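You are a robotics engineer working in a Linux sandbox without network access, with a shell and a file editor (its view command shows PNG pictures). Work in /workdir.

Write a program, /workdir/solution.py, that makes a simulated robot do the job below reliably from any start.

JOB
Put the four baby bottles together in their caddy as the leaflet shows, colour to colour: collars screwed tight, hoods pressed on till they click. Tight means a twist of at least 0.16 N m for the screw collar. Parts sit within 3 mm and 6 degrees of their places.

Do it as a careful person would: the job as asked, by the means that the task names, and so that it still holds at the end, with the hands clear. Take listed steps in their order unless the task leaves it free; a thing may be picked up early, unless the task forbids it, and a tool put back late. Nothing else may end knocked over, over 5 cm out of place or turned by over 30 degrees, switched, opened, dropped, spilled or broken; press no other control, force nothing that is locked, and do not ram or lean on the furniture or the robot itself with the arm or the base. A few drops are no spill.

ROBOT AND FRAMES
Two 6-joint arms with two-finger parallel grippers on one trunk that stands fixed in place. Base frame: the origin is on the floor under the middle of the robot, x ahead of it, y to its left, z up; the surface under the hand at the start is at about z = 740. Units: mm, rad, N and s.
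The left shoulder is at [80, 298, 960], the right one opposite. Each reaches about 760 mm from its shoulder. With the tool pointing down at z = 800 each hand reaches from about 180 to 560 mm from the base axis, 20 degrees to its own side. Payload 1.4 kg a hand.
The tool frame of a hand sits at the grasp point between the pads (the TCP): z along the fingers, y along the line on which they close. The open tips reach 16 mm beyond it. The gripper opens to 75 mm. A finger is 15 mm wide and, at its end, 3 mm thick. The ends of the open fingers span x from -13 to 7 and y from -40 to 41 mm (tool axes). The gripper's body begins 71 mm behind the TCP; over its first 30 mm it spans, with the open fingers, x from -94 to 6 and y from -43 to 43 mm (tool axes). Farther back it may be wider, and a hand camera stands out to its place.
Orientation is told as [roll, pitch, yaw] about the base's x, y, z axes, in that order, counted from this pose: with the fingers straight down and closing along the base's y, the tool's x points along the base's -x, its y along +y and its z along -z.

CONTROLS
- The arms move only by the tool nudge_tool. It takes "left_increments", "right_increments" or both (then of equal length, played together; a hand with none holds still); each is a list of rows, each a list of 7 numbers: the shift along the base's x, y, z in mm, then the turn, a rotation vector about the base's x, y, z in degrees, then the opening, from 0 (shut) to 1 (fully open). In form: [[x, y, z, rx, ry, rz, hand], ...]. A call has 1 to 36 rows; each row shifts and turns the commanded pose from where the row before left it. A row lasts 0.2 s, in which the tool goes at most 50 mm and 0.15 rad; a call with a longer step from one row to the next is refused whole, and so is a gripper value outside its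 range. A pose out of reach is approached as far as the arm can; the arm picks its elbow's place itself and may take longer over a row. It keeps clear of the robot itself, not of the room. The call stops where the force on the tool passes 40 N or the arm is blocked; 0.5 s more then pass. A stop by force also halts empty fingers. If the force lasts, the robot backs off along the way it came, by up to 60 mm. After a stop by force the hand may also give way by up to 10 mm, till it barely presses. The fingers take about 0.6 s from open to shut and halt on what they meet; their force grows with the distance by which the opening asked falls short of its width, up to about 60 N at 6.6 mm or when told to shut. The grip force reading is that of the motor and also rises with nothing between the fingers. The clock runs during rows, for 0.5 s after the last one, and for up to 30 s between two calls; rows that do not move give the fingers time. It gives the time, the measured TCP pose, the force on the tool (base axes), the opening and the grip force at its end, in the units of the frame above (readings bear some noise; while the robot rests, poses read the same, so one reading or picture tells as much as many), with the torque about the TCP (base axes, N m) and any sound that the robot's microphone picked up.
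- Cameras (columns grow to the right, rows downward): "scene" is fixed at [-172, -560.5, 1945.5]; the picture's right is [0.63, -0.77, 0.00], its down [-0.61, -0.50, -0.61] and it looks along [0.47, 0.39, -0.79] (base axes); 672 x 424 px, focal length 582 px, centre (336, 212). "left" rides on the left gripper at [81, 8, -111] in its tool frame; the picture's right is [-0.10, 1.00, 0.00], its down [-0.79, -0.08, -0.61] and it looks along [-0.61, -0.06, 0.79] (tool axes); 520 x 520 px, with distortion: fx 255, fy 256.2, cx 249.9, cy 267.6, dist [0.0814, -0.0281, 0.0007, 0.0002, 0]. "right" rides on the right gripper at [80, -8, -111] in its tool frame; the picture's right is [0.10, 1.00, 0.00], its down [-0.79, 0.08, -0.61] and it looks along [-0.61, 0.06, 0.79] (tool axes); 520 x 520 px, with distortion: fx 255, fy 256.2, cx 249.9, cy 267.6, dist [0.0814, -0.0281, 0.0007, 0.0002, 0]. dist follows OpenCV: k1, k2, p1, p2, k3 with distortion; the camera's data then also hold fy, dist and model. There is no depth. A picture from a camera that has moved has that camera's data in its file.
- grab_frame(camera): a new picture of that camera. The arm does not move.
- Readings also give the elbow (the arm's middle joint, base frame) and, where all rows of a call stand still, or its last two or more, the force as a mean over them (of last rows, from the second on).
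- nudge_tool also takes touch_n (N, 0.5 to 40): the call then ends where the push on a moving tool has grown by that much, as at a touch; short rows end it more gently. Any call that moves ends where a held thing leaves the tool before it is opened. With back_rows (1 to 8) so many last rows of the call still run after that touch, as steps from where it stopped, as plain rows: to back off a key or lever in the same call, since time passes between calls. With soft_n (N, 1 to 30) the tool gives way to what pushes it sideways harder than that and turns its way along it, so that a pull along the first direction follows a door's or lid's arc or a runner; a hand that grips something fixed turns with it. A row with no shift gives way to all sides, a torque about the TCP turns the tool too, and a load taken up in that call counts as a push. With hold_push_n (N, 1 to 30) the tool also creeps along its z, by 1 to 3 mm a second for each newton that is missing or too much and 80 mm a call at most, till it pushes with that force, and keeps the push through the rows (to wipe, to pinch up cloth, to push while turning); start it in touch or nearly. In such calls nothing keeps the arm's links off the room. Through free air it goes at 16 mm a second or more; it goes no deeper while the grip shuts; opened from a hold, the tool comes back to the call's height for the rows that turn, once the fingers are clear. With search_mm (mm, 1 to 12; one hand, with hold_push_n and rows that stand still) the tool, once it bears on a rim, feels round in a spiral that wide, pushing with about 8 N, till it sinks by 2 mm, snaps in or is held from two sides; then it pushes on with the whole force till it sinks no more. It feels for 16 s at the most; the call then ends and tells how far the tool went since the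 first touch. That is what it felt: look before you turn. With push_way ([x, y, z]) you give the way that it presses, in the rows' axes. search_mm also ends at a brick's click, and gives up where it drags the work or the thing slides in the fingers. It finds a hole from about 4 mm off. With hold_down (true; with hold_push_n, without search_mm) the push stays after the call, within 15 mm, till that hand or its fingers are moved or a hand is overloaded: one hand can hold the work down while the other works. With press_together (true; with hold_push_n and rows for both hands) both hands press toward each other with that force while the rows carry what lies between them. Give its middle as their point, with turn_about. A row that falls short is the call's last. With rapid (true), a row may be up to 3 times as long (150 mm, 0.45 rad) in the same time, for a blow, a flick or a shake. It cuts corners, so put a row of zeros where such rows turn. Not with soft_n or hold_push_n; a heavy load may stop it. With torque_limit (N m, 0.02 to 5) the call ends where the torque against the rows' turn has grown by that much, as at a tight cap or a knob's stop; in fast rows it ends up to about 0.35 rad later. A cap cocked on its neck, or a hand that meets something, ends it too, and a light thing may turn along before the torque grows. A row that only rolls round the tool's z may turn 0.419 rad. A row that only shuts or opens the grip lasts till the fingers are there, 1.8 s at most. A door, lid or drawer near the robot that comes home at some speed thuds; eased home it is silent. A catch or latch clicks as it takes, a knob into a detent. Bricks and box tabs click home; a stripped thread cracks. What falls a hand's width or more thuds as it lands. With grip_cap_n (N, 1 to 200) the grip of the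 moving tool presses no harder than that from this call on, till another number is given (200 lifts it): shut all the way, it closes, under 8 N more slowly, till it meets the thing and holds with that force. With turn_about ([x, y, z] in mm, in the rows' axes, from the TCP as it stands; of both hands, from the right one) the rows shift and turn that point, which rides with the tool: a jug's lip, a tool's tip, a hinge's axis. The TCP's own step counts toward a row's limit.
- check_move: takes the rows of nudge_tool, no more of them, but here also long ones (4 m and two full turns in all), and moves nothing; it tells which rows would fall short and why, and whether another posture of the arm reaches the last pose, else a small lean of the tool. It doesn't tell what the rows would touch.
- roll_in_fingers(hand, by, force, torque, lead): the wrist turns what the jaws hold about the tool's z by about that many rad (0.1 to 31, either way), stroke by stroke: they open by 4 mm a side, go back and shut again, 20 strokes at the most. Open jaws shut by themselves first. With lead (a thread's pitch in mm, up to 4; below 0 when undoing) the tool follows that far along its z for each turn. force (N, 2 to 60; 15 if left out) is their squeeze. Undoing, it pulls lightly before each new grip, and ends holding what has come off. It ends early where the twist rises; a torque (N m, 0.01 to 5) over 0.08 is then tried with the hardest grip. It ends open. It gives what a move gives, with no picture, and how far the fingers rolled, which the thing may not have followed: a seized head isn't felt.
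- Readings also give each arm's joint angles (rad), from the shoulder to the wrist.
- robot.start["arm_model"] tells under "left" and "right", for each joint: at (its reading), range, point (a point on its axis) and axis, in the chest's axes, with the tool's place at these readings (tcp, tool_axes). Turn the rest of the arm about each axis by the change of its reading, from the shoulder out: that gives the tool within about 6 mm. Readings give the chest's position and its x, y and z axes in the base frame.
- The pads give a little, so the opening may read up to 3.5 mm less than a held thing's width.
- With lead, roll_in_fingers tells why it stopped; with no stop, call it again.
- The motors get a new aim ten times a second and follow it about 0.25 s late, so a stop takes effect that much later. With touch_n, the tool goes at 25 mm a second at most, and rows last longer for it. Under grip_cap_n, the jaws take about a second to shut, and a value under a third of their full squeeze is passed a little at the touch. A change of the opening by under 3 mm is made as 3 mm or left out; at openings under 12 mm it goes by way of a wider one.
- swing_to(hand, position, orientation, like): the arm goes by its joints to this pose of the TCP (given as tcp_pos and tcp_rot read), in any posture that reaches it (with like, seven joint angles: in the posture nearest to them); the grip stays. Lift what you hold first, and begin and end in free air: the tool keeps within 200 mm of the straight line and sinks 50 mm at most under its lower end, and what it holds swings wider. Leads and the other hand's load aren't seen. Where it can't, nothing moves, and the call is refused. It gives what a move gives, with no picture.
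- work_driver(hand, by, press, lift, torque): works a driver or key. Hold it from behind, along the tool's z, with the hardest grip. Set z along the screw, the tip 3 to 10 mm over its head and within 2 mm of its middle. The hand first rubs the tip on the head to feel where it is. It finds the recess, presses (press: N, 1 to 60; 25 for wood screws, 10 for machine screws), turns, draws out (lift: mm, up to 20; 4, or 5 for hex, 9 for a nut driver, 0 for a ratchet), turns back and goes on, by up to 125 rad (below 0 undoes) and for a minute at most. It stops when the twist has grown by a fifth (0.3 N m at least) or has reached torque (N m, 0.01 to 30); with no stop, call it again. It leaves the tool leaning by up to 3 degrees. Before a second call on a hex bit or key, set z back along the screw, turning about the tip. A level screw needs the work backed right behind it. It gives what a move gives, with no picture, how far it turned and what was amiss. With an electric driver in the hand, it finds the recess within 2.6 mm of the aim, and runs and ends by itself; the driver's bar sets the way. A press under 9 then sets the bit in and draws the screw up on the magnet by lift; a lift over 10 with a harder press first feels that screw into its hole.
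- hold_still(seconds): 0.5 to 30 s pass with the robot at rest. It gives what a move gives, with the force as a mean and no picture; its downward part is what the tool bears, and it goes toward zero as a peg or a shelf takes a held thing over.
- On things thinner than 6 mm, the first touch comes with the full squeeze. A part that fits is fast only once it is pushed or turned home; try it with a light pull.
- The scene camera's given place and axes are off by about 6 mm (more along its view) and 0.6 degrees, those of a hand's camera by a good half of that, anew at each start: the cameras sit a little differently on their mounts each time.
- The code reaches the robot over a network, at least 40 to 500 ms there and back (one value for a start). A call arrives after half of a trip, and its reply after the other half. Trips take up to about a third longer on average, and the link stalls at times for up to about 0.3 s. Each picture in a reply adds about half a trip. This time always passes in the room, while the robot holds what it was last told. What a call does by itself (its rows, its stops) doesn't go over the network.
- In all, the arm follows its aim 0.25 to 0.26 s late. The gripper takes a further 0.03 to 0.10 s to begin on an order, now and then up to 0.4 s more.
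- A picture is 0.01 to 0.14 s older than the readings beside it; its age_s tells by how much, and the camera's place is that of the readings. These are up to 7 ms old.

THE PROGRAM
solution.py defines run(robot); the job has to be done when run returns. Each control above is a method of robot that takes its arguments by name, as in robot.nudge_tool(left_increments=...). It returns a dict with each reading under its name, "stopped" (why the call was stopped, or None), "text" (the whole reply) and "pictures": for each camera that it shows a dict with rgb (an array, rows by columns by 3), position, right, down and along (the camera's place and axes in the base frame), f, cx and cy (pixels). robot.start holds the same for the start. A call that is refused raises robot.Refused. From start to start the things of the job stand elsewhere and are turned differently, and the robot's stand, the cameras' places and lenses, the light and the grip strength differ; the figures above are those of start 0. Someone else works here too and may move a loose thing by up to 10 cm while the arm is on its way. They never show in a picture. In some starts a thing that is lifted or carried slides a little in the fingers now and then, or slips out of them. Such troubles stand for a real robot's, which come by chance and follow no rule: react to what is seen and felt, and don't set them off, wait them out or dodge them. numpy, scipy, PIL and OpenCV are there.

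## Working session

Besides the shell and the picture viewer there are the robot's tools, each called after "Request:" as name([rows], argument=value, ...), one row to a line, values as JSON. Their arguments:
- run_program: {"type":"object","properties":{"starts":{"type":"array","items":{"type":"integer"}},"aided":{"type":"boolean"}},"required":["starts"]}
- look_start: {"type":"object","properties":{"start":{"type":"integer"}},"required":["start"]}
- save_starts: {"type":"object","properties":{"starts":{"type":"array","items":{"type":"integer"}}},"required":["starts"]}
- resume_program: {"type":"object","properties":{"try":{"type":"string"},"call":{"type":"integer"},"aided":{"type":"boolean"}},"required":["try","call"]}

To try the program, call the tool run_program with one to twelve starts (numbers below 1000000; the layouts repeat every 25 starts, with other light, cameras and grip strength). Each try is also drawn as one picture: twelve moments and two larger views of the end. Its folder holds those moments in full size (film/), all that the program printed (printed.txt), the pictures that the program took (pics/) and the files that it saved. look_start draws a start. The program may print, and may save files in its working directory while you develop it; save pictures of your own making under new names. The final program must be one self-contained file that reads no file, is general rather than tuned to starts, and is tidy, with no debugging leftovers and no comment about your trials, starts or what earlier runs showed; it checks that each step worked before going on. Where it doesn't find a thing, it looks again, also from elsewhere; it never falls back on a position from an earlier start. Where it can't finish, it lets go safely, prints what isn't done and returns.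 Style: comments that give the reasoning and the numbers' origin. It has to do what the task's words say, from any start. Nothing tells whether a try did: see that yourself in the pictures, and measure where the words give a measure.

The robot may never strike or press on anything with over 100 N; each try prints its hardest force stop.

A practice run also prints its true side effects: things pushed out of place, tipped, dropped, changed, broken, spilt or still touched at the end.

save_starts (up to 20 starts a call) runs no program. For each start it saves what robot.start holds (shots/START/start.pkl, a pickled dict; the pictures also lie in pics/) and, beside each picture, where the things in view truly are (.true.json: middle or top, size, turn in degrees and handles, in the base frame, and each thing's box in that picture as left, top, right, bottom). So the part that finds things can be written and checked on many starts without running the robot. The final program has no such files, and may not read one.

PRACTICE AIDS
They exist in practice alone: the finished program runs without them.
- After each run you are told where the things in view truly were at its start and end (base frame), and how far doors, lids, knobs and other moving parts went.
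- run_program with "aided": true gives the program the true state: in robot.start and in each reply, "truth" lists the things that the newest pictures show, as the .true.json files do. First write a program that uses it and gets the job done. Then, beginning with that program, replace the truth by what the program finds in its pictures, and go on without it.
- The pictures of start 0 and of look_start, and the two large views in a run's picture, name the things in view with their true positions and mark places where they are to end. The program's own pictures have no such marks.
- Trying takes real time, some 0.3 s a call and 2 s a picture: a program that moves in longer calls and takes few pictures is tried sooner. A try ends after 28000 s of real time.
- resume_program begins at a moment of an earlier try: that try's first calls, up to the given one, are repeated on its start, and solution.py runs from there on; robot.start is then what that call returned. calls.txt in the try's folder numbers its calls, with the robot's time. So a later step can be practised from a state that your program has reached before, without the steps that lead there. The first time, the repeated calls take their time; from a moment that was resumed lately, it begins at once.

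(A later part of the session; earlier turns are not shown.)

```bash
cd /workdir && cat src/7_bench.py
```

```text
# --------------------------------------------------------------------------- looking and fetching

def lookout(side, heading, reach, height, tilt, roll):
    """The posture for a hand so far from its shoulder, leant outward and rolled (degrees; arrays too)."""
    heading, tilt, roll = np.radians([SIDE[side] * heading, tilt, SIDE[side] * roll])
    facing = about(2, heading)
    place = SHOULDER[side] * (1, 1, 0) + facing[..., 0] * np.expand_dims(reach, -1) + UP * np.expand_dims(height, -1)
    return solve_chain(side, pose(facing @ about(1, -tilt) @ about(2, roll) @ DOWN, place))


# A near and a far arc of overlapping pictures cover all that an arm can reach.
SWEEP = [(35, 230, 960, 0, 0), (-10, 230, 960, 0, 20), (-50, 300, 995, 0, 0), (-50, 420, 980, 10, -30),
         (-25, 490, 960, 20, 30), (-10, 360, 990, 5, -50), (10, 470, 960, 20, -20), (30, 420, 980, 10, 40)]
LOOKOUTS = np.reshape(np.meshgrid(np.arange(-60, 49, 18), (250, 330, 410, 490), 990, (0, 15, 30), np.arange(-90, 91, 45)), (5, -1))
LATTICE = np.stack(np.meshgrid(*(np.arange(a, b, 25) for a, b in WORK_AREA.T), TABLE + 15), -1).reshape(-1, 3)

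# A part that catches on a rim is lifted and tried again: in the middle, then round it.
ASIDES = np.array([(0, 0, 0), (0, 0, 0), (2, 0, 0), (-2, 0, 0), (0, 2, 0), (0, -2, 0), *(2.6 * CORNERS)])
# Where someone may have put the caddy, seen from where it was: up to 10 cm away, and turned.
CADDY_MOVES = np.array([pose(about(2, angle), np.array([x, y, 0])) for angle in np.radians(np.arange(-45, 46, 3))
                        for x in range(-114, 115, 6) for y in range(-114, 115, 6) if np.hypot(x, y) < 120])


class Bench:
    """The table as the robot knows it, and how a part is found, taken and put down."""

    def __init__(self, robot):
        self.robot, self.world, self.ground = robot, Map(dict(MOUNT)), Ground()
        self.planned, self.shunned = None, []       # the tool's pose being worked towards; those that led to trouble
        self.snapped = set()                        # the parts that were heard to snap home
        self.arms = {side: Arm(robot, side, self.world, self.snapped) for side in SIDE}
        self.cups, self.lenses = self.world.cups, {}
        self.home = self.rack_home = None           # where the caddy and the rack stood before the robot moved them
        self.rack_lost = False
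        self.caddy_ready = False                    # whether it stands near enough to work on
        self.doubt = np.ones(len(LATTICE))          # how likely an unknown part is at each lattice point

    def caddy(self):
        return caddy_pose(np.array([self.cups[colour].position for colour in COLOURS]))

    def room(self, *without):
        bodies = [body for body in self.world.bodies if body not in without]
        return Room(self.world, self.ground.heights(), bodies, self.caddy() if self.cups else None, self.shunned)

    def with_rack(self, rack):
        """The bench as it would be with the rack at this pose."""
        bench = copy.copy(self)
        bench.ground = copy.copy(self.ground)
        bench.ground.rack = rack
        return bench

    def use(self, side):
        """The arm of this side, with the other one out of its way."""
        for arm in self.arms.values():
            if arm.side != side and not arm.parked:
                arm.park(self.room())
        return self.arms[side]

    # ---- looking

    def picture(self, arm):
        reply = self.robot.grab_frame(camera=arm.side)
        arm.listen(reply)
        return View(reply["pictures"][arm.side])

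    def look(self, arm, astray=None):
        view, mount, held = self.picture(arm), self.world.mounts[arm.side], []
        view.hide_fingers(mount, arm.width)
        view.in_rack = inverse(self.ground.rack) @ self.camera(arm)
        if arm.load:
            arm.load.check(view, mount, arm.width, arm.tool[2, :3], self.solids(arm.side, arm.q, view))
            held = solids_of(arm.load.body.layers, *arm.load.in_view(mount))
        was_lost = self.caddy_lost
        self.world.observe(arm.side, arm.q, view, held, astray)
        self.ground.carve(view, self.camera(arm), held + self.solids(arm.side, arm.q, view))
        if self.caddy_lost and not was_lost:
            raise Trouble("the caddy is not where it was")
        return view

    @property
    def caddy_lost(self):
        return self.world.caddy_missed >= 2

    def camera(self, arm):
        return self.world.camera(arm.side, arm.q)[0]

    def solids(self, side, q, view):
        return [solid for solids in self.world.ahead(view, self.world.camera(side, q)[0]).values() for solid in solids]

    def sees(self, body):
        return body in self.world.bodies and body.last == self.world.looks

    def in_sight(self, side, postures, points, room):
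        """How well the camera shows each point (columns) in each posture (rows): 0 for not, 1 from 300 mm."""
        view, cameras = self.lenses[side], self.world.tool(side, postures) @ self.world.mounts[side]
        own, eyes = apply(inverse(cameras), points), cameras[:, None, :3, 3]
        seen = view.shows(view.project(own)) & (own[..., 2] > 30) & (norm(own) < 480)
        for height in (35, 55, 75, 100):
            share = (TABLE + height - points[:, 2:]) / (eyes[..., 2:] - points[:, 2:])
            seen &= (room.heights[cells_of(points + share * (eyes - points))] < height) | (share[..., 0] < 0)
        return seen * np.minimum(300 / norm(own), 1.5)

    def survey(self):
        """Sweep both cameras over the table, and learn the cameras' mounts and the arms' errors."""
        shots, room = [], self.room()
        for side in SIDE:
            arm = self.use(side)
            for view in SWEEP:
                arm.travel(lookout(side, *view), room)
                shots.append((side, arm.q, self.picture(arm)))
            views = [view for _, _, view in shots[-len(SWEEP):]]
            self.world.mounts[side], self.lenses[side] = find_mount(side, views, arm.width), views[0]
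            for view in views:
                view.hide_fingers(self.world.mounts[side], arm.width)
        for _ in range(2):                          # the first pass only finds the arms' errors
            self.world.restart()
            for shot in shots:
                self.world.observe(*shot)
        for side, q, view in shots:
            self.ground.carve(view, self.world.camera(side, q)[0], self.solids(side, q, view))
        self.ground.outline_table()
        self.ground.outline_things()
        self.world.table = widened(self.ground.table, -20)
        self.doubt *= self.ground.table[cells_of(LATTICE)]
        room = self.room()
        for side, q, _ in shots:
            self.doubt[self.in_sight(side, q[None], LATTICE, room)[0] > 0] *= .3

    def suspect(self, place):
        """A part is gone from here.  It is most likely near: others move things by 10 cm at the most."""
        near = np.exp(-(norm(LATTICE[:, :2] - place[:2]) / 110) ** 2)
        self.doubt = np.maximum(self.doubt, (.03 + near) * self.ground.table[cells_of(LATTICE)])

    def look_at(self, points, weights, visited, astray=None):
        """Look at as much of these points as one picture shows, not from where it was tried.

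        Gives the arm, its picture and which points that shows.
        """
        room, offers = self.room(), []
        for arm in [arm for arm in self.arms.values() if arm.load] or self.arms.values():
            postures = lookout(arm.side, *LOOKOUTS)
            postures = postures[(margins(postures) > (.1, .1, .3, .1, .1, .1)).all(1)]
            postures = postures[room.clearance(arm.side, postures, OPEN) >= 25]
            seen = self.in_sight(arm.side, postures, points, room)
            gain = seen @ weights / (3 + abs(postures - arm.q).max(1) + arm.parked)
            for q in [arm.q] + [q for side, q in visited if side == arm.side]:
                gain *= np.minimum(abs(postures - q).max(1) / .6, 1) ** 2
            offers.append((gain.max(), arm.side, postures[gain.argmax()], seen[gain.argmax()] > 0))
        _, side, posture, seen = max(offers, key=lambda offer: offer[0])
        arm = self.use(side)
        visited += [(side, arm.q), (side, posture)]
        if not arm.load:
            arm.opening = OPEN
        arm.travel(posture, room)
        return arm, self.look(arm, astray), seen

    def search(self, found, astray=None, least=0, most=14):
        """Look from wherever most is still to be seen, till `found()` holds."""
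        visited = []
        for count in range(most):
            if count >= least and found():
                return True
            unsure = [b.position + HEIGHT[b.kind] * UP for b in self.world.bodies if b.seen < 2]
            weights = np.r_[self.doubt, np.full(len(unsure), 20 * self.doubt.max())]
            _, _, seen = self.look_at(np.vstack([LATTICE, *unsure]), weights, visited, astray)
            self.doubt[seen[:len(LATTICE)]] *= .3
        return found()

    def inspect(self, place, astray=None):
        """Look at a place from two new sides."""
        visited = []
        for _ in range(2):
            self.look_at(place + 40 * CORNERS, np.ones(4), visited, astray)

    def find_caddy(self):
        """Find the caddy after a move: the place where its colours fit best is tried, till each cup was seen."""
        cups, visited, since = list(self.cups.values()), [], self.world.looks
        places = self.caddy() @ CADDY_MOVES
        stacks = self.stacks()
        for _ in range(8):
            points = apply(self.caddy(), np.array([(x, y, 60) for x in range(-200, 201, 50) for y in (-60, 0, 60)], float))
            arm, view, _ = self.look_at(points, np.ones(len(points)), visited)
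            if sum(map(self.sees, cups)) < 2:
                motions, fit = places @ inverse(self.caddy()), 0
                for cup in cups:
                    layers = [layer for layer in cup.layers if layer[1] == cup.colour]
                    points = np.vstack(list(rings_of(layers, cup.position, cup.axis, 5))[:len(layers)]).reshape(-1, 3)
                    pixels = view.project(apply(inverse(self.camera(arm)) @ motions, points))
                    fit += view.coloured(cup.colour, pixels, .3).mean(1)    # out of sight: neither for nor against
                self.world.move(stacks, motions[fit.argmax()], spread(6, 0, 0, .05))
                for body in [b for b in self.world.bodies if b not in stacks and self.beneath(b.position)]:
                    self.world.remove(body)         # it was a moved cup, taken for something else
                self.look(arm)
                since = self.world.looks - 1
            if all(cup.last > since for cup in cups):
                footprint(plate_of(self.caddy()), self.ground.plates)
                self.caddy_ready = False
                return
        raise Trouble("the caddy was not found again")

    def find_rack(self):
        """Outline the rack anew, from many sides."""
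        points, visited = np.vstack([apply(self.ground.rack, rim_of(RACK_FOOT + (out, out, 0))) for out in (10, 70)]), []
        self.ground.forget_rack()
        weights = np.ones(len(points))
        for _ in range(6):
            weights[self.look_at(points, weights, visited)[2]] *= .3
        self.ground.outline_things()
        self.rack_lost = False

    def loose(self, kind, colour=None):
        """The parts of a kind that are not yet in place and were seen twice, the latest first."""
        bodies = [b for b in self.world.bodies if b.kind == kind and colour in (None, b.colour) and b.seen >= 2
                  and (kind == "cup" or not b.placed)]
        return sorted(bodies, key=lambda body: -body.last)

    # ---- planning

    def beneath(self, position):
        """The cup at this place with all that is in it."""
        return [b for b in self.world.bodies if b.placed and norm((b.position - position)[:2]) < 25]

    def stacks(self):
        """All that moves with the caddy."""
        return [b for b in self.world.bodies if b.placed or self.beneath(b.position) and b.position[2] > TABLE + 4]

    def way_out(self, body):
        """The shifts that get a part free of what it lies in or under."""
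        if self.beneath(body.position):
            return [SEATS[body.kind].rise * UP]
        if body.kind == "vent" and body.upright:    # it hangs in the rack, or leans on it
            return [45 * body.axis, 90 * body.axis]
        points, away = body.points(), unit(self.ground.off_rack(body.position[None])[0])
        out = next((out for out in range(0, 80, 5) if norm(self.ground.off_rack(points + out * away)).min() > 6), 0)
        return [out * away + 4 * UP, out * away + 20 * UP] if out else [20 * UP]

    def source(self, body, *without):
        room = self.room(body, *self.beneath(body.position), *without)
        place = self.world, room, grips_for(body), body.position, body.axis, self.way_out(body)
        station = Station(*place)
        if body.kind == "vent" and not body.upright and station.cost.min() > 3:
            return min([station] + [Station(*place, skew=skew) for skew in SKEWS], key=lambda each: each.cost.min())
        return station

    def stops(self, body, barred=None, tilts=None, count=18):
        """Free places on the table where this part could be set down as it lies, or at these tilts; if tilted, in 8 ways."""
        room = self.room(body)
        free = distance_to((room.heights > 0) | widened(~self.ground.table, 25) | (False if barred is None else barred))
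        places = [(x, y, TABLE) for x in range(250, 640, 15) for y in range(-570, 571, 15)]
        places = np.array([p for p in places if min(norm((p - s)[:2]) for s in SHOULDER.values()) < 580])
        # Room for the part and the fingers; the more and the nearer the middle, where both arms get, the better.
        room_left = free[cells_of(places)] - RADIUS[body.kind]
        order = np.argsort(-np.minimum(room_left, 45) + abs(places[:, 1]) / 20 + abs(places[:, 0] - 360) / 20)
        chosen = []
        for place in places[order[room_left[order] > 14]]:
            if len(chosen) < count and all(norm(place - other) > 55 for other in chosen):
                chosen.append(place)
        stations = []
        lying = [TIPPED[body.kind][0]] + [180] * int(body.axis[2] < -.95) if body.tipped else [RESTS[body.kind][0][0]]
        for tilt in tilts or lying:
            for heading in np.arange(8 if tilt % 180 else 1) * np.pi / 4:
                axis = about(2, heading) @ about(1, np.radians(tilt)) @ UP
                points = body.points((np.zeros(3), axis))
                offset = -np.r_[points.mean(0)[:2], points[:, 2].min()]
                stations += [Station(self.world, room, grips_for(body), place + offset, axis, [20 * UP])
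                             for place in chosen if free[cells_of(place + offset + points)].min() > 10]
        return stations

    # ---- taking and putting

    def approach(self, arm, body, tool, back):
        """Bring the fingers round a part, looking on the way, as someone may move it.  Gives the pose reached."""
        inside, planned, glimpses = body.in_view(tool), body.position, 0
        self.planned, arm.handled = tool, (body.kind, body.colour)
        arm.travel(arm.joints([shifted(tool, back)])[0], self.room())
        arm.back = back
        # The last look is from 3 mm higher on the part, where a small error meets neither table nor flange.
        for shift in (None, .5 * back + 3 * body.axis, 3 * body.axis):
            if shift is not None:
                arm.settle(shifted(tool, shift), 2 + norm(shift) / 20, 2.5 + norm(shift) / 20)
            view = self.look(arm)
            # What is out of sight or on its thread is taken to be where it was seen last.
            glimpses += self.sees(body) or body.turned or body.exposed(view, self.camera(arm)) < .5
            if body not in self.world.bodies or norm(body.position - planned) > 15 or shift is not None and not glimpses:
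                if not glimpses and not body.placed:
                    self.world.remove(body)
                self.suspect(planned)
                raise Trouble(f"the {body.colour} {body.kind} is not where it was")
            tool = aimed(tool, inside, body.position, body.axis)
        for _ in range(3):                          # a light part is easily nudged on the last millimetres
            arm.settle(tool, step=4)
            self.look(arm)
            tool = aimed(tool, inside, body.position, body.axis)
            if arm.near(tool, 2, 2.5):
                return tool
        if gap(arm.tool, tool)[0] > 7:
            raise Trouble(f"the hand does not get to the {body.colour} {body.kind}")
        return tool

    def take(self, body, source, option):
        choices, lean = source.options[option]
        arm, grip = self.use(choices.side), choices.grip
        arm.opening = choices.opening
        self.approach(arm, body, *choices.best(lean)[1:])
        arm.shut(grip.force)
        if abs(arm.width - grip.width) > grip.slack:
            self.world.loosen(body, body.rest_spread(8))
            raise Trouble(f"the fingers closed to {arm.width:.0f} mm on the {body.colour} {body.kind}")
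        arm.load, start = Load(body, grip, arm.tool), arm.tool
        self.world.remove(body)
        arm.back = source.shifts[-1]
        for shift in source.shifts:
            arm.line(shifted(start, shift), 6)
        arm.back = None
        self.look(arm)
        return arm

    def lower(self, arm, station, tool):
        """Bring the part in the hand down on a station.  False if it slid in the fingers on the way."""
        load, base, anchor = arm.load, station.base, arm.load.anchor
        height, rise, near, release = SEATS[load.body.kind] if base else (0, 20, 6, -.5)

        def goal(over):                             # a seat is where the map has it now
            return aimed(tool, load.inside, (base.position + height * UP if base else station.position) + over * UP, station.axis)

        arm.travel(arm.joints([goal(rise + 6)])[0], self.room())
        self.look(arm)
        if load.anchor is not anchor:
            return False
        arm.settle(goal(rise), 2, 3)
        arm.back = rise * UP
        arm.settle(goal(near), 1.5, 3)
        for aside in ASIDES:
            for _ in range(4 if base else 0):
                self.look(arm)
                if load.anchor is not anchor:
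                    return False
                if arm.near(shifted(goal(near), aside), .9, 1.7):
                    break
                arm.settle(shifted(goal(near), aside), .7, 1.4)
            if release == near:
                return True
            # No farther than the seat: pressed on it, a leaning hand gives way sideways.
            arm.line(shifted(arm.tool, (goal(release)[2, 3] - arm.tool[2, 3]) * UP), 3)
            if not base or arm.tool[2, 3] - goal(0)[2, 3] < 3:
                return True
            arm.line(shifted(arm.tool, (goal(near)[2, 3] - arm.tool[2, 3]) * UP), 4)
        raise Trouble(f"the {load.body.colour} {load.body.kind} does not go down on its seat")

    def put(self, arm, station):
        """Set the part in the hand down at a station, planning for the way that it truly lies in the fingers."""
        load, base = arm.load, station.base
        kind, colour = load.body.kind, load.body.colour
        for _ in range(3):
            cost, tool, back = station.way(arm)
            if cost == np.inf:
                raise Trouble(f"the {colour} {kind} cannot be put there as it lies in the fingers")
            self.planned = tool
            if self.lower(arm, station, tool):
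                break
            arm.leave()
        else:
            raise Trouble(f"the {colour} {kind} keeps sliding in the fingers")
        arm.relax()
        level = base.position[2] + SEATS[kind].height if base else station.position[2]
        body, arm.load = Body(kind, colour, np.r_[apply(arm.tool, load.inside[0][None])[0, :2], level], station.axis), None
        if kind != "vent" and station.axis[2] < 1:  # it falls upright, or lies as only a tumbled part does
            body.askew = station.axis[2] < np.cos(np.radians(TIPPED[kind][1] + 1))
            body.position, body.axis = (body.position, body.axis) if body.askew else (np.r_[body.position[:2], TABLE], UP)
        body.seen = 1
        self.world.add(body, spread(2, 2, .04) if base and kind != "bottle" else body.rest_spread(3))
        arm.open(load.grip.opening)
        arm.back = back
        arm.leave()
        self.look(arm, kind)
        if not self.sees(body):
            self.suspect(body.position)

    def put_anywhere(self, arm):
        """Set the part in the hand down on the table, as nearly as it rests as the hand can."""
        rest = RESTS[arm.load.body.kind][0][0]
        for tilt in sorted([rest, *range(12, 181, 24)], key=lambda tilt: abs(tilt - rest)):
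            ways = [(stop.way(arm)[0], stop) for stop in self.stops(arm.load.body, tilts=[tilt])]
            cost, stop = min(ways, key=lambda way: way[0], default=(np.inf, None))
            if cost < np.inf:
                return self.put(arm, stop)
        raise Trouble("there is no place to set a part down")

    def carry(self, body, source, target):
        self.put(self.take(body, source, (source.cost + target.cost).argmin()), target)

    def stand_up(self, body):
        """One move towards having a tipped part upright.  It may have to be turned round or laid on its side first."""
        source, targets, stops = self.source(body), [], self.stops(body, count=6)
        for tilt in np.linspace(0, TIPPED[body.kind][1], 4):
            targets += self.stops(body, tilts=[tilt], count=6)
            cost, first = cheapest(source, targets, stops)
            if cost < 3 * RELAY:
                break
        if cost == np.inf:
            self.inspect(body.position, body.kind)
            raise Trouble(f"there is no way to stand the {body.colour} {body.kind} up")
        self.carry(body, source, first)

    def set_aside(self, body, barred):
        source, stops = self.source(body), self.stops(body, barred)
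        costs = [(source.cost + stop.cost).min() for stop in stops]
        if min(costs, default=np.inf) == np.inf:
            raise Trouble(f"the {body.colour} {body.kind} is in the way and cannot be moved")
        self.carry(body, source, stops[np.argmin(costs)])

    def recover(self):
        """After trouble: draw the hands back, and leave them empty."""
        for arm in self.arms.values():
            if arm.load and abs(arm.width - arm.load.grip.width) > arm.load.grip.slack + 2.5:
                arm.load = None
                self.suspect(arm.tool[:3, 3])
            if not arm.load and not arm.opening:
                arm.relax()
                arm.open(arm.width + 14)
            arm.leave()
        if self.caddy_lost:
            before = self.caddy()
            try:
                self.find_caddy()
            finally:
                self.home = self.caddy() @ inverse(before) @ self.home
        if self.rack_lost:
            before = self.ground.rack
            self.find_rack()
            self.rack_home = self.ground.rack @ inverse(before) @ self.rack_home
        for arm in self.arms.values():
            if arm.load:
                self.look(arm)
                self.put_anywhere(arm)
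```

```bash
cd /workdir && sed -n 1,260p src/8_job.py
```

```text
# --------------------------------------------------------------------------- the job

CUP = Grip(13, (-24, 66), 75, 64.2, 50)
HANDLE = Grip(62, (36, 72), 75, 53.5, 50)           # a bottle in its cup, by the clear part and past all that is on it
RACK_TOP = Grip(67, (-18, 36), 75, 45, 30)          # across the rack's top plate
HOOK = Grip(-7.5, (-114, -66, 66, 114), 0, 0, 10, 16, fits=False)   # the shut fingers' tip, about a level axis
BAND = Grip(3, (-24, 48), 68, 52.5, 60)             # the collar's knurled band
TIPS = Grip(50.4, (-12, 48), 0, 0, 10, 16)          # shut fingers 3 mm over the hood's flat top
CLOCKWISE = -np.radians(np.arange(0, 360, 4))
TIGHT, CLICKED = 89.5, 100.5                        # heights over the bottle's foot of a collar and a hood that are home
TWIST = .17                                         # N m; the job asks for 0.16
PITCH = 3.8                                         # mm; the collar sinks by 5.5 mm on its way
RUN_DOWN = 600                                      # degrees; a collar goes down its thread in some 525
STEPS = ("bottle", "vent", "teat", "collar", "hood")


class Stroke:
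    """A turn of a collar by one arm, in one lean, while it presses down."""

    def __init__(self, choices, lean, spins, press):
        self.side, self.lean, self.spins, self.press = choices.side, lean, spins, press
        self.backs, self.degrees = choices.back[lean, spins], 4 * (len(spins) - 1)

    def tools(self, collar):
        return BAND.tools(collar.position, UP, CLOCKWISE[self.spins])[self.lean]


class Job(Bench):
    """The leaflet's steps."""

    def __init__(self, robot):
        super().__init__(robot)
        self.done = {colour: [] for colour in COLOURS}

    def open_seats(self, kind):
        return [colour for colour in COLOURS if kind not in self.done[colour]]

    def parts(self, kind):
        """One loose part for each open seat of this kind, as far as they are known."""
        if kind in ("vent", "teat"):
            return self.loose(kind)[:len(self.open_seats(kind))]
        return [body for colour in self.open_seats(kind) for body in self.loose(kind, colour)[:1]]

    def complete(self, *kinds):
        return all(len(self.parts(kind)) == len(self.open_seats(kind)) for kind in kinds)

    def attempt(self, step, *arguments, tries=20):
        """Repeat a step till it says that it is done.  A move that goes well counts as a quarter of a try."""
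        self.shunned.clear()
        while tries > 0:
            try:
                self.planned = None
                self.recover()
                if step(*arguments):
                    return
                tries -= .25
            except (Trouble, self.robot.Refused) as trouble:
                print(f"Trying again: {trouble}.")
                tries -= 1
                # Where no plan was found at all, those that went wrong before get another chance.
                self.shunned[:] = [] if self.planned is None else self.shunned + [self.planned]
        raise Trouble("too many tries went wrong")

    def find_all(self):
        self.search(lambda: self.complete("cup", *STEPS), least=3)
        if not self.complete("cup"):
            raise Trouble("the caddy was not found")
        self.cups.update({cup.colour: cup for cup in self.parts("cup")})
        for body in [b for b in self.world.bodies if b.kind == "cup" and b not in self.cups.values()]:
            self.world.remove(body)
        self.home = self.caddy()
        footprint(plate_of(self.home), self.ground.plates)
        self.ground.outline_things()
        self.rack_home = self.ground.rack
        return True

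    # ---- the caddy

    def at_home(self, caddy, slack=0):
        """The job lets a thing end 5 cm and 30 degrees from its place; the slack takes up half of the margin."""
        distance, angle = gap(caddy, self.home)
        return (distance < 42.5 + 3.5 * slack) & (angle < np.radians(24.5 + 2.5 * slack))

    def caddy_move(self):
        """A slide that brings the cups near enough to press on, and the parts that stand in its way.

        A bottle spins in its cup unless it is pressed down with some 24 N, which an arm gives up to
        550 mm from its shoulder.  A slide that has to be undone at the end is the last resort.
        """
        caddy, cups = self.caddy(), np.array([cup.position for cup in self.cups.values()])
        goals = np.array([caddy] + [pose(about(2, angle) @ self.home[:3, :3], self.home[:3, 3] + (x, y, 0))
                                    for x in range(-150, 1, 6) for y in range(-42, 43, 6)
                                    for angle in np.radians(np.arange(-24, 25, 2))])
        moved = apply(goals @ inverse(caddy), cups)
        far = np.min([norm(moved[..., :2] - shoulder[:2]) for shoulder in SHOULDER.values()], 0).max(1)
        slide = norm(moved - cups).max(1)
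        stays = np.arange(len(goals)) == 0
        cost = (np.maximum(far[:, None] - (500, 535, 548), 0) @ (1, 2, 6) + .1 * slide + 20 * ~stays
                + 60 * ~self.at_home(goals, stays) + np.maximum(gap(goals, self.home)[0] - 45, 0))
        fixed, rim = distance_to(self.ground.heights() > 0), rim_of(PLATE)
        others = {b: b.points() for b in self.world.bodies if b not in self.stacks()}
        best = cost[0], caddy, []
        for index in np.argsort(cost):
            if cost[index] >= best[0]:
                break
            way = between(caddy, goals[index], 4)
            if fixed[cells_of(apply(way, rim))].min() < min(10, fixed[cells_of(apply(caddy, rim))].min()):
                continue
            blockers = [b for b, points in others.items()
                        if (abs(apply(inverse(way), points)[..., :2]) < PLATE[:2] + 8).all(-1).any()]
            total = cost[index] + sum(3 if b.kind == "bottle" else 8 for b in blockers)
            if total < best[0]:
                best = total, goals[index], blockers
        return best[1:]

    def bring_caddy(self):
        """One move towards having the caddy near enough.  True once no move is worth it."""
        goal, blockers = self.caddy_move()
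        if blockers:
            swept = footprint(np.vstack([plate_of(self.caddy()), plate_of(goal)]))
            self.set_aside(min(blockers, key=lambda body: self.source(body).cost.min()), widened(swept, 12))
            return False
        return np.array_equal(goal, self.caddy()) or not self.slide_caddy(goal)

    def return_caddy(self):
        if self.at_home(self.caddy(), 1):
            return True
        if not self.slide_caddy(between(self.caddy(), self.home, 3)[1]):
            raise Trouble("the caddy cannot be put back")
        return False

    def slide_caddy(self, goal):
        """Slide the caddy by an empty cup, which turns it too, or else by a bottle near its middle.  False if neither can."""
        caddy, offers = self.caddy(), []
        after = self.room(*self.stacks())
        for cup in self.cups.values():
            motion, before, outer = goal @ inverse(caddy), self.room(cup), norm(cup.position - caddy[:3, 3])
            end, grip, extra = apply(motion, cup.position[None])[0], CUP, outer / 60
            if cup.kind == "bottle":
                motion, grip, extra = pose(np.eye(3), end - cup.position), HANDLE, 10 + outer / 8 - norm(end - cup.position) / 10
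            for side in SIDE:
                here = Choices(self.world, before, side, grip, cup.position, UP)
                there = Choices(self.world, after, side, grip, end, UP, spins=SPINS + turn_of(motion[:3, :3])[2])
                cost = here.cost + there.cost + extra
                best = np.unravel_index(cost.argmin(), cost.shape)
                offers.append((cost[best], side, cup, grip, motion, here.tools[best], here.back[best], there.back[best]))
        cost, side, cup, grip, motion, tool, back, away = min(offers, key=lambda offer: offer[0])
        if cost == np.inf:
            return False
        arm = self.use(side)
        arm.opening = grip.opening
        self.approach(arm, cup, tool, back)
        arm.shut(grip.force)
        if abs(arm.width - grip.width) > 4:
            raise Trouble("the caddy is not in the fingers")
        start = arm.tool
        try:
            arm.line(motion @ start, 4)
        finally:
            moved = levelled(arm.tool @ inverse(start), cup.position)
            self.world.move(self.stacks(), moved, spread(4, 0, 0, .03 if grip is CUP else .15))
        arm.relax()
        arm.open(grip.opening)
        arm.back = away
        arm.leave()
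        self.find_caddy()
        return True

    # ---- the rack

    def shift_rack(self, body):
        """One move towards having the rack where the hand gets at this part.  False if no move is worth it.

        It stays within 38 mm and 22 degrees of its place, so it need not be put back.
        """
        rack, home, least = self.ground.rack, self.rack_home, self.source(body).cost.min() - RELAY
        if least < 0 or norm(self.ground.off_rack(body.position[None])[0]) > 160:
            return False
        others = {b: b.points() for b in self.world.bodies if norm((b.position - rack[:3, 3])[:2]) < 300}
        fixed, rim = distance_to((self.ground.board > 0) | footprint(plate_of(self.caddy())) | ~self.ground.table), rim_of(RACK_FOOT)
        fetching = {b: np.inf if b is body or b.placed else RELAY + self.source(b).cost.min() for b in others}

        def beside(racks, points):
            return (abs(apply(inverse(racks), points)[..., :2]) - RACK_FOOT[:2]).max(-1).min()

        best = None
        for angle in np.radians((0, -11, 11, -22, 22)):
            for shift in 38 * about(2, np.arange(12) * np.pi / 6)[..., 0]:
                goal = pose(about(2, angle) @ home[:3, :3], home[:3, 3] + shift)
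                way = between(rack, goal, 4)
                blockers = [b for b, points in others.items() if beside(way, points) < min(8, beside(rack, points) - 1)]
                cost = abs(angle) + sum(fetching[b] for b in blockers)
                if cost < least and fixed[cells_of(apply(way, rim))].min() >= min(10, fixed[cells_of(apply(rack, rim))].min()):
                    cost += self.with_rack(goal).source(body, *blockers).cost.min()
                    if cost < least:
                        least, best = cost, (goal, blockers)
        if best is None:
            return False
        goal, blockers = best
        if blockers:
            self.set_aside(min(blockers, key=fetching.get), widened(footprint(apply(np.array([rack, goal]), rim)), 40))
            return True
        return self.move_rack(goal)

    def move_rack(self, goal):
        """Lift the rack a little by the middle of its top plate and set it down at the goal.  False if no arm can."""
        rack, room, offers = self.ground.rack, self.with_rack(np.eye(4)).room(), []
        for side in SIDE:
            here, there = (Choices(self.world, room, side, RACK_TOP, place[:3, 3], UP, [8 * UP],
                                   turn_of(place[:3, :3])[2] + np.array([0, np.pi])) for place in (rack, goal))
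            cost = here.cost + there.cost
            best = np.unravel_index(cost.argmin(), cost.shape)
            offers.append((cost[best], side, here.tools[best], there.tools[best]))
        cost, side, tool, end = min(offers, key=lambda offer: offer[0])
        if cost == np.inf:
            return False
        arm = self.use(side)
        arm.opening, self.planned = RACK_TOP.opening, tool
        arm.travel(arm.joints([shifted(tool, STANDOFF * UP)])[0], self.room())
        arm.back, self.rack_lost = STANDOFF * UP, True
        for over in (25, 0):
            view, plate = self.look(arm), apply(inverse(self.camera(arm)) @ rack, rim_of(RACK - (10, 10, 0)))
            if view.coloured("wood", view.project(plate), 0).mean() > .15:
                raise Trouble("the rack is not where it was")
            arm.settle(shifted(tool, over * UP), 2, 2.5)
        arm.shut(RACK_TOP.force)
        if abs(arm.width - RACK_TOP.width) > 4:
            raise Trouble("the rack is not in the fingers")
        try:
            for place in shifted(tool, 7 * UP), shifted(end, 7 * UP), end:
                arm.line(place, 3)
        finally:
            self.ground.rack = levelled(arm.tool @ inverse(tool), rack[:3, 3]) @ rack
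        arm.relax()
        arm.open(RACK_TOP.opening)
        arm.leave()
        self.find_rack()
        return True

    # ---- the parts

    def seat(self, kind, colour, *without):
        base, (height, rise, _, _) = self.cups[colour], SEATS[kind]
        room = self.room(*self.beneath(base.position), *self.lying_on(kind, colour), *without)
        return Station(self.world, room, GRIPS[kind], base.position + height * UP, UP, [rise / 2 * UP, (rise + 6) * UP], base)

    def lying_on(self, kind, colour):
        place = self.cups[colour].position + SEATS[kind].height * UP
        return [b for b in self.loose(kind) if norm(b.position - place) < 20]

    def seated(self, body, colour):
        """Whether a part is on its seat.  Level and low enough, it is round or in the part below, which centres it."""
        off = body.position - self.cups[colour].position - SEATS[body.kind].height * UP
        lowest = -8 if body.kind == "collar" else -3.5
        return norm(off[:2]) < 4.5 and lowest < off[2] < 2.3 and body.axis[2] > np.cos(np.radians(5))

    def merge(self, body, colour, height):
        """From now on the part is one body with its bottle.  What it hides is no longer looked for."""
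        self.done[colour].append(body.kind)
```

```bash
cd /workdir && sed -n 261,520p src/8_job.py
```

```text
        if body.kind == "bottle":
            self.world.remove(self.cups[colour])
            body.placed, self.cups[colour] = True, body
            body.layers.append(("cup", colour, -height))
            return
        self.world.remove(body)
        hidden, stack = {"teat": "vent", "hood": "teat"}.get(body.kind), self.cups[colour]
        stack.layers = [layer for layer in stack.layers if layer[0] != hidden] + [(body.kind, body.colour, height)]

    def fit(self, kind):
        """One move towards having a part of this kind on each bottle.  True once all four are there."""
        self.ground.outline_things()
        for colour in self.open_seats(kind):
            for body in self.lying_on(kind, colour):
                if body.seen < 4 and not self.seated(body, colour):
                    self.inspect(body.position, kind)
                if body not in self.world.bodies:
                    return False
                if self.seated(body, colour) or kind == "hood" and (kind, colour) in self.snapped:
                    finish = {"collar": self.screw, "hood": self.click}.get(kind)
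                    if self.caddy_ready or not finish:
                        self.merge(body, colour, finish(body) if finish else SEATS[kind].height)
                        return False
        colours = self.open_seats(kind)
        if not colours:
            return True
        if self.complete(kind):                     # a later part that the map lacks could be run into
            self.search(lambda: self.complete(*STEPS), most=4)
        if not self.complete(kind):
            if not self.search(lambda: self.complete(kind), kind):
                raise Trouble(f"a {kind} is missing")
            return False
        if not self.caddy_ready:
            self.caddy_ready = self.bring_caddy()
            return False
        bodies = self.parts(kind)
        for body in bodies:
            if body.tipped:
                if not self.shift_rack(body):
                    self.stand_up(body)
                return False
        sources, seats = [self.source(body) for body in bodies], [self.seat(kind, colour) for colour in colours]
        fitting = np.array([[body.colour in (colour, "blue", "tan") and self.lying_on(kind, colour) in ([], [body])
                             for colour in colours] for body in bodies])
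        for stops in ([], None):
            if stops is None:
                stops = self.stops(bodies[0])
            ways = [[cheapest(source, [seat], stops) for seat in seats] for source in sources]
            costs = np.array([[way[0] for way in row] for row in ways])
            pairs = zip(*linear_sum_assignment(np.where(fitting, np.minimum(costs, 60 if stops else 3 * RELAY), 1000)))
            row, column = min(pairs, key=lambda pair: costs[pair])
            if costs[row, column] < 2 * RELAY:
                break
        if self.shift_rack(bodies[row]):
            return False
        if costs[row, column] == np.inf:
            self.make_room(bodies[row], colours[column], stops)
        else:
            self.carry(bodies[row], sources[row], ways[row][column][1])
        return False

    def make_room(self, body, colour, stops):
        """No grip brings a part: set aside a neighbour that is in the way, draw the part nearer, or look again."""
        def cost(*without):
            return cheapest(self.source(body, *without), [self.seat(body.kind, colour, *without)], stops)[0]

        places = np.array([body.position, self.cups[colour].position])
        others = {b: norm((places - b.position)[:, :2]).min() for b in self.world.bodies
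                  if b is not body and not b.placed and b.seen >= 2}
        others = {b: distance / 50 + self.source(b).cost.min() for b, distance in others.items() if distance < 160}
        if cost(*(b for b in others if others[b] < np.inf)) < np.inf:
            self.set_aside(min(others, key=lambda b: others[b] + min(cost(b), 30)),
                           distance_to(footprint(places[:1]) | footprint(places[1:])) < 130)
        elif not (body.kind == "collar" and body.upright and self.drag(body)):
            self.inspect(body.position, body.kind)
            raise Trouble(f"there is no way to bring the {body.colour} {body.kind}")

    def drag(self, collar):
        """Draw a collar nearer with a fingertip in its hole.  False if there is no way.

        To reach farther than a grip can, the hand has to lie so flat that its camera must be at the side.
        """
        room, offers = self.room(collar), []
        dip = -17 * UP                              # from 9 mm over the hole, till the finger's flank lies on its rim
        for side, shoulder in SHOULDER.items():
            inward = unit((shoulder - collar.position) * (1, 1, 0))
            for way in about(2, np.radians(np.arange(-45, 46, 15))) @ inward:
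                for shift in np.outer((50, 75, 100), way):
                    if room.distance(collar.position + np.linspace(0, 1, 9)[:, None] * shift).min() < RADIUS["collar"]:
                        continue
                    choices = Choices(self.world, room, side, HOOK, collar.position + 26 * UP - 5 * way, cross(way, UP),
                                      [dip, dip + shift / 2, dip + shift], np.radians(np.arange(0, 360, 3)))
                    best = np.unravel_index(choices.cost.argmin(), choices.cost.shape)
                    after = Station(self.world, room, GRIPS["collar"], collar.position + shift, UP, [20 * UP]).cost.min()
                    offers.append((choices.cost[best] + min(after, 10), side, shift, choices.tools[best], choices.back[best]))
        cost, *way = min(offers, key=lambda offer: offer[0], default=[np.inf])
        if cost == np.inf:
            return False
        side, shift, tool, back = way
        arm = self.use(side)
        arm.opening = 0.0
        tool = self.approach(arm, collar, tool, back)
        for step in dip, dip + shift + 8 * unit(shift):
            arm.line(shifted(tool, step), 4)
        collar.position = collar.position + shift
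        self.world.loosen(collar, collar.rest_spread(8))
        arm.back = STANDOFF * UP
        arm.leave()
        self.look(arm)
        return True

    # ---- screwing and pressing

    def stroke(self, collar, presses, least, most):
        """The longest clockwise stroke between these degrees, under the first of these presses that allows one."""
        room = self.room(collar, *self.beneath(collar.position))
        sunk = [-6 * UP]                            # the hand sinks under the press
        both_arms = [Choices(self.world, room, side, BAND, collar.position, UP, sunk, CLOCKWISE) for side in SIDE]
        for press in presses:
            offers = []
            for choices in both_arms:
                cost = np.where(most_press(choices.side, choices.q) >= press, choices.cost, np.inf)
                cost = np.where(cost < 5, cost, np.inf)
                for degrees in range(most, least - 1, -12):
                    spins = (np.arange(len(CLOCKWISE))[:, None] + np.arange(degrees // 4 + 1)) % len(CLOCKWISE)
                    total = 12 * cost[:, spins].mean(2) - degrees
                    lean, first = np.unravel_index(total.argmin(), total.shape)
                    offers.append((total[lean, first], choices, lean, spins[first]))
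            total, choices, lean, spins = min(offers, key=lambda offer: offer[0])
            if total < np.inf:
                return Stroke(choices, lean, spins, press)
        raise Trouble(f"no arm can turn the {collar.colour} collar")

    def twist(self, arm, collar, stroke, **options):
        """Shut, press, turn and let go.  Gives why the turn stopped, if it did."""
        tools = stroke.tools(collar)
        arm.settle(tools[0], step=4)
        arm.shut(BAND.force)
        if abs(arm.width - BAND.width) > 2.5:
            raise Trouble(f"the {collar.colour} collar is not rightly in the fingers")
        path = arm.joints(tools @ inverse(tools[0]) @ arm.tool)
        arm.must(arm.follow([arm.q] * 4, np.linspace(0, stroke.press, 5)[1:]))
        stop = arm.follow(path[1:], stroke.press, **options)
        if not stop:
            arm.follow([arm.q] * 3, np.linspace(stroke.press, 0, 4)[1:])
            arm.relax()
        arm.open(BAND.opening)
        arm.back = stroke.backs[gap(tools, arm.tool)[1].argmin()]
        bottle = self.cups[collar.colour]
        collar.turned += stroke.degrees * (not stop)
        height = (collar.position - bottle.position) @ bottle.axis - PITCH * stroke.degrees / 360
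        self.world.loosen(bottle, spread(1, 0, 0))
        self.world.attach(collar, bottle, max(height, TIGHT), spread(.5, 1.2, .01))
        return stop

    def begin(self, collar, stroke):
        arm = self.use(stroke.side)
        arm.opening = BAND.opening
        self.approach(arm, collar, stroke.tools(collar)[0], stroke.backs[0])
        return arm

    def rewind(self, arm, collar, stroke):
        """Take the open fingers back round the collar."""
        tools = stroke.tools(collar)
        arm.must(arm.follow(arm.joints(tools[gap(tools, arm.tool)[1].argmin()::-2])))
        arm.back = stroke.backs[0]
        self.look(arm)

    def screw(self, collar):
        """Run the collar down and tighten it.

        The bottle turns along in its cup at about 0.0085 N m for each newton of press.  So 24 N
        leave the collar at 0.2 N m, and no stroke can strip the thread.
        """
        if collar.turned < RUN_DOWN:
            stroke = self.stroke(collar, (12,), 36, 180)
            arm = self.begin(collar, stroke)
            while True:
                arm.must(self.twist(arm, collar, stroke))
                if collar.turned >= RUN_DOWN:
                    break
                self.rewind(arm, collar, stroke)
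            arm.leave()
        stroke = self.stroke(collar, (28, 26, 24, 22, 20), 36, 60)
        arm, tight = self.begin(collar, stroke), False
        for count in range(6):                      # two strokes to tighten, then others to feel that it holds
            if count:
                self.rewind(arm, collar, stroke)
            stop = self.twist(arm, collar, stroke, **({"torque_limit": TWIST} if count > 1 else {}))
            tight = "torque" in (stop or "")
            if tight:
                break
            arm.must(stop)
        arm.leave()
        self.look(arm)
        if not tight:
            raise Trouble(f"the {collar.colour} collar does not get tight")
        return TIGHT

    def click(self, hood):
        """Press the hood with the shut fingers till it is heard to snap on, which takes some 18 N."""
        room, offers = self.room(hood, *self.beneath(hood.position)), []
        for side in SIDE:
            choices = Choices(self.world, room, side, TIPS, hood.position, UP)
            press = np.minimum(np.nan_to_num(most_press(side, choices.q)), 28)
            best = np.unravel_index((choices.cost - press).argmin(), press.shape)
            offers.append((choices.cost[best] - press[best], side, press[best], choices.tools[best], choices.back[best]))
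        cost, side, press, tool, back = min(offers, key=lambda offer: offer[0])
        if cost == np.inf:
            raise Trouble(f"no arm can press the {hood.colour} hood")
        arm = self.use(side)
        arm.opening = 0.0
        tool = self.approach(arm, hood, tool, back)
        arm.line(shifted(tool, -4.5 * UP), 2)
        arm.follow([arm.q] * 12, np.linspace(0, press, 13)[1:])
        arm.follow([arm.q] * 3, np.linspace(press, 0, 4)[1:])
        arm.leave()
        self.world.loosen(hood, spread(1, 1.5, .01))
        self.look(arm)
        if arm.handled not in self.snapped:
            raise Trouble(f"the {hood.colour} hood did not click")
        return CLICKED

    def work(self):
        self.survey()
        self.attempt(self.find_all, tries=2)
        for kind in STEPS:
            self.attempt(self.fit, kind)
        self.attempt(self.return_caddy, tries=4)

    def withdraw(self):
        for arm in self.arms.values():
            arm.park(self.room())
        return True


def run(robot):
    job = Job(robot)
    for task in job.work, lambda: job.attempt(job.withdraw, tries=4):   # done or not, the hands end empty and clear
        try:
            task()
        except Trouble as trouble:
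            print(f"Giving up: {trouble}.")
    for colour in COLOURS:
        missing = [kind for kind in STEPS if kind not in job.done[colour]]
        if missing:
            print(f"Not done on the {colour} bottle: {', '.join(missing)}.")
```

```bash
cd /workdir && cat src/6_plan.py
```

```text
# --------------------------------------------------------------------------- grips and plans

class Grip:
    """A way to take a part: the fingers close square to its axis, and may lean and spin about it.

    `height` is where the pads' lowest corner comes on the part.  `leans` (degrees) is the range of
    the angle between the fingers and the axis; above 0 the camera's side goes down.  Under -48 the
    finger's wide back would come lower than its tip.  `width` is the opening that the grip reads, give
    or take `slack`, and `soft` the width at rest of a part that gives in it.  Outside `span` the held
    part lies in the hand's shadow or mirrors the room.
    """

    def __init__(self, height, leans, opening, width, force, depth=8.0, fits=True, soft=None, span=WHOLE, slack=4.5, top=np.inf):
        self.height, self.opening, self.width, self.force = height, opening, width, force
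        self.fits, self.soft, self.span, self.slack = fits, soft, span, slack
        self.depth = depth                          # the axis crosses the pads so far past the TCP
        self.top = top                              # coming from the part's foot, the pads go no higher than this
        self.leans = np.radians(np.concatenate([np.arange(a, b + 1, 6) for a, b in zip(leans[::2], leans[1::2])]))

    def tools(self, position, axis, spins, skew=0.0):
        """The tool's poses for all leans (rows) and spins (columns), turned by `skew` about the vertical."""
        rotation = about(1, -self.leans) @ DOWN
        corner = (16 - self.depth) * abs(np.cos(self.leans)) + 7.5 * abs(np.sin(self.leans))
        level = np.minimum(self.height + corner, np.where(abs(self.leans) > 1.2, self.top - corner, np.inf))
        own = pose(rotation, level[:, None] * UP - self.depth * rotation[..., 2])
        tools = along(position, axis) @ pose(about(2, spins), np.zeros(3)) @ own[:, None]
        return pose(about(2, skew) @ tools[..., :3, :3],
                    tools[..., :3, 3] + self.depth * tools[..., :3, 2] @ (np.eye(3) - about(2, skew).T))


# The further grips (the bottle's neck, the vent's tube, the teat's nipple, the hood higher up) serve only to fetch.
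GRIPS = {"bottle": [Grip(55, (-48, 78), 75, 52.8, 25), Grip(87, (66, 84), 64, 42, 25, 10, fits=False)],
         "vent": [Grip(2.7, (-48, 84), 36, 23.4, 15), Grip(-28, (-132, -78), 21, 8.5, 15, 11, fits=False),
                  Grip(-46, (-126, -36, 84, 126), 22, 8.5, 15, 11, fits=False)],
         "teat": [Grip(4.5, (-48, 66), 52, 28, 7, soft=33.8, span=(-1, 16), slack=7),
                  Grip(26, (30, 72), 34, 9, 8, 10, fits=False, soft=12.0)],
         "collar": [Grip(3, (-48, 60), 72, 52.5, 25)],
         "hood": [Grip(5, (-48, 66), 72, 50.5, 15, soft=54.7, span=(-1, 36)),
                  Grip(24, (42, 66), 70, 48, 15, fits=False, soft=52.0, span=(-1, 36))]}
# A part that has tipped over is taken round its middle, from any side.
RIGHTING = {"bottle": [Grip(38, (-174, 180), 75, 52.8, 25, fits=False)],
            "teat": [Grip(2, (-174, 180), 60, 30, 7, fits=False, soft=38.0, slack=10)],
            "collar": [Grip(2.5, (-174, 180), 72, 52.5, 25, fits=False, top=14)],
            "hood": [Grip(8, (-174, 180), 72, 50, 15, fits=False, soft=54.0, slack=6)]}
# Where no hand gets square to a lying vent, its tube is taken askew: the fingers swing it round as they shut.
SKEWS = np.radians([-10, 10, -20, 20, -30, 30, -42, 42])
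SPINS = np.radians(np.arange(0, 360, 7.5))
STANDOFF = 60.0                                     # from here the fingers are clear of any part that they will take
RELAY = 3.0                                         # what it costs to set a part down on the way


def grips_for(body):
    return (RIGHTING if body.tipped else GRIPS)[body.kind]


class Choices:
    """All ways for one arm to take one grip at one place, with what each costs (inf: impossible).

    `shifts` are further places, relative to this one, that the hand has to get to with the part.
    """

    def __init__(self, world, room, side, grip, position, axis, shifts=(), spins=SPINS, skew=0.0):
        self.side, self.grip = side, grip
        self.opening = grip.opening + 20 * abs(skew)    # a pad is up to 20 mm wide
        self.tools = grip.tools(position, axis, spins, skew)
        self.q = world.joints(side, self.tools)
        self.cost = np.full(self.tools.shape[:2], np.inf)
        self.back = np.zeros(self.tools.shape[:2] + (3,))
        index = np.nonzero((margins(self.q) > 0).all(-1))
        if not len(index[0]) or skew and grip.fits:
            return
        tools = self.tools[index]

        # What is already in the hand may lie a little off the plan, and there is no other grip to choose.
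        least_elbow, least_rest, least_clear = (.17, .03, 1) if isinstance(grip, Load) else (.2, .05, 3)

        def strain(tools):
            """Near a joint's end the arm cannot correct its aim, and near things it must not err."""
            postures = world.joints(side, tools)
            left = margins(postures)
            elbow, rest = left[:, 2], np.delete(left, 2, 1).min(1)
            clear = room.clearance(side, np.nan_to_num(postures), self.opening)
            cost = (np.maximum(.6 - elbow, 0) / .3) ** 2 + (np.maximum(.35 - elbow, 0) / .06) ** 2
            cost += (np.maximum(.2 - rest, 0) / .15) ** 2 + (np.maximum(12 - clear, 0) / 5) ** 2
            return np.where((elbow > least_elbow) & (rest > least_rest) & (clear >= least_clear), cost, np.inf)

        cost = np.max([strain(shifted(tools, shift)) for shift in [np.zeros(3), *shifts]], 0)
        keep = np.isfinite(cost)
        index, tools, cost = tuple(i[keep] for i in index), tools[keep], cost[keep]
        # The hand comes and goes along its fingers, where the camera keeps the part in view, or else upright.
        backs = np.array([unit(UP / 2 - tools[:, :3, 2]), UP + 0 * tools[:, :3, 2]]) * STANDOFF
        extra = np.array([np.maximum(strain(shifted(tools, back / 2)), strain(shifted(tools, back))) for back in backs])
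        extra[1] += .8
        self.back[index] = backs[extra.argmin(0), np.arange(len(tools))]
        eyes = apply(shifted(tools, self.back[index] / 2), MOUNT[side][None, :3, 3])
        view = room.distance(eyes + np.linspace(.15, .75, 7)[:, None] * (position + 10 * UP - eyes)).min(1)
        self.cost[index] = (np.maximum(cost, extra.min(0)) + 1.2 * (view < 4) + .08 * self.q[index][:, 5] ** 2
                            + .5 * np.arccos(-tools[:, 2, 2].clip(-1, 1)) ** 2
                            + grip.fits * .4 * (grip.leans[index[0]] - .25) ** 2 + 3 * abs(skew))
        for tool in room.shunned:
            distance, angle = gap(tools, tool)
            self.cost[index] += 4 * (distance < 30) * np.maximum(1 - angle / .8, 0)

    def best(self, lean):
        """For a lean: the least cost, the tool's pose, and the shift that takes it clear of the part."""
        spin = self.cost[lean].argmin()
        return self.cost[lean, spin], self.tools[lean, spin], self.back[lean, spin]


class Station:
    """A place where a part is, or could be put, with the cheapest way there for each arm, grip and lean."""

    def __init__(self, world, room, grips, position, axis, shifts, base=None, skew=0.0):
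        self.world, self.room, self.grips = world, room, grips
        self.position, self.axis, self.shifts, self.skew = position, axis, shifts, skew
        self.base = base                            # the cup or bottle, if this is a seat

    def choices(self, side, grip):
        choices = Choices(self.world, self.room, side, grip, self.position, self.axis, self.shifts, skew=self.skew)
        if self.base:                               # leaning by more than 66 degrees, the camera is too low to see a seat
            choices.cost[(grip.leans > 1.2 + .1 * isinstance(grip, Load)) | (not grip.fits)] = np.inf
        return choices

    @cached_property
    def options(self):
        ways = [self.choices(side, grip) for side in SIDE for grip in self.grips]
        return [(choices, lean) for choices in ways for lean in range(len(choices.cost))]

    @cached_property
    def cost(self):
        return np.array([choices.cost[lean].min() for choices, lean in self.options])

    def way(self, arm):
        """The best way here for the part in this arm's hand, as it lies there now."""
        return self.choices(arm.side, arm.load).best(0)


def cheapest(source, targets, stops):
    """The cost of the best way to one of the targets with up to two stops, and the station that it goes to first."""
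    ends = np.array([target.cost for target in targets])
    totals = (source.cost + ends).min(1)
    if stops:
        costs = np.array([stop.cost for stop in stops])
        onward = (costs + ends.min(0)).min(1) + RELAY
        onward = np.minimum(onward, ((costs[:, None] + costs).min(2) + onward).min(1) + RELAY)
        totals = np.r_[totals, (costs + source.cost).min(1) + onward]
    return totals.min(), (targets + stops)[totals.argmin()]


def aimed(tool, inside, position, axis):
    """The pose nearest to `tool` in which a part, lying in the hand as `inside`, is at this place."""
    rotation = turn(swing(tool[:3, :3] @ inside[1], axis)) @ tool[:3, :3]
    return pose(rotation, position - rotation @ inside[0])


# How far a part may have pivoted between the pads, and slid along them, and still be held.
PIVOTS = np.radians(np.arange(-63, 64, 7))
SLIDES = np.array([(x, 0, z) for x in range(-20, 21, 2) for z in range(-20, 21, 2)], float)


class Load:
    """A part in the hand, and how it lies there (tool axes).  To the planner it is a grip with a single lean."""

    def __init__(self, body, grip, tool):
        self.body, self.grip, self.opening, self.fits = body, grip, grip.opening, grip.fits
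        self.pads = np.array([0, 0, grip.depth])
        position, axis = body.in_view(tool)
        square = turn(swing(axis, unit(axis * (1, 0, 1))))      # the fingers centre it and turn it square
        self.inside = self.anchor = (self.pads + square @ (position - self.pads)) * (1, 0, 1), square @ axis

    @property
    def leans(self):
        return np.arctan2(self.inside[1][:1], -self.inside[1][2:])

    def tools(self, position, axis, spins, skew):
        return (along(position, axis) @ pose(about(2, spins), np.zeros(3)) @ inverse(along(*self.inside)))[None]

    def in_view(self, mount, inside=None):
        position, axis = inside or self.inside
        return (position - mount[:3, 3]) @ mount[:3, :3], axis @ mount[:3, :3]

    def fitted(self, view, mount, others, start, looseness):
        """The sighting and the pose that it gives, if the part may have slid along the pads and pivoted between them."""
        (position, axis), into = start, both(mount[:3, :3].T)
        lever = carried(position - self.pads)
        covariance = lever @ np.diag(np.square([looseness, .4, looseness, .015, .035 * looseness, .015])) @ lever.T
        guess = self.in_view(mount, start)
        sighting = sight(view, self.body.layers, *guess, others, into @ covariance @ into.T, 6, self.grip.span)
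        if not sighting:
            return None, None
        sighting.blur(.2, .01)
        rows = sighting.rows @ into
        change = covariance @ rows.T @ np.linalg.solve(rows @ covariance @ rows.T + np.eye(5), sighting.misfit(*guess))
        return sighting, (position + change[:3], turn(change[3:]) @ axis)

    def guesses(self, view, mount, up):
        """Up to three poses whose outline parts the colour from the rest much better than the known one's does.

        A part slides down by its weight, or up when it meets something, but hardly sideways.
        """
        (position, axis), insides, contrasts = self.anchor, [], []
        for pivot in about(1, PIVOTS):
            insides.append((self.pads + pivot @ (position - self.pads), pivot @ axis))
            points, normals = solids_of(self.body.layers, *self.in_view(mount, insides[-1]), self.grip.span)[0].outline(3)
            points = points + (SLIDES @ mount[:3, :3])[:, None]
            inner, outer = (view.coloured(self.body.colour, view.project(points + way * normals), np.nan) for way in (-1.5, 1.5))
            contrasts.append([np.nansum(inner - outer, 1), np.isfinite(inner - outer).sum(1) + 8])
        # Eight points more count for the known pose and against any other: a short outline proves nothing.
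        sums, counts = np.swapaxes(contrasts, 0, 1)
        known = ((sums + 8) / counts)[len(PIVOTS) // 2, norm(SLIDES) < 2.5].max()
        fits = sums / counts - norm(SLIDES) / 300 - norm(cross(SLIDES, up)) / 40 - abs(PIVOTS[:, None]) / 10
        return [(insides[i][0] + SLIDES[fits[i].argmax()], insides[i][1])
                for i in np.argsort(-fits.max(1))[:3] if fits[i].max() > known]

    def check(self, view, mount, width, up, others):
        """Measure how the part lies in the hand (`up` is in tool axes).  False if it is not seen there."""
        plain = view.without([other for other in others if other.colour == self.body.colour])
        if self.grip.soft:                          # the pads give about 1.3 mm
            view, plain = (each.squeezed(mount, min(1, (width + 1.3) / self.grip.soft)) for each in (view, plain))
        still, here = self.fitted(view, mount, others, self.anchor, 1)
        slides = [self.fitted(view, mount, others, start, 1.5) for start in self.guesses(plain, mount, up)]
        slides = [(slid.support * slid.count, there) for slid, there in slides
                  if slid and slid.count > 30 and slid.support > max(.7, still.support if still else 0)]
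        if slides:
            self.inside = self.anchor = max(slides, key=lambda slide: slide[0])[1]
        elif still:
            self.inside = here
        return bool(slides or still)
```

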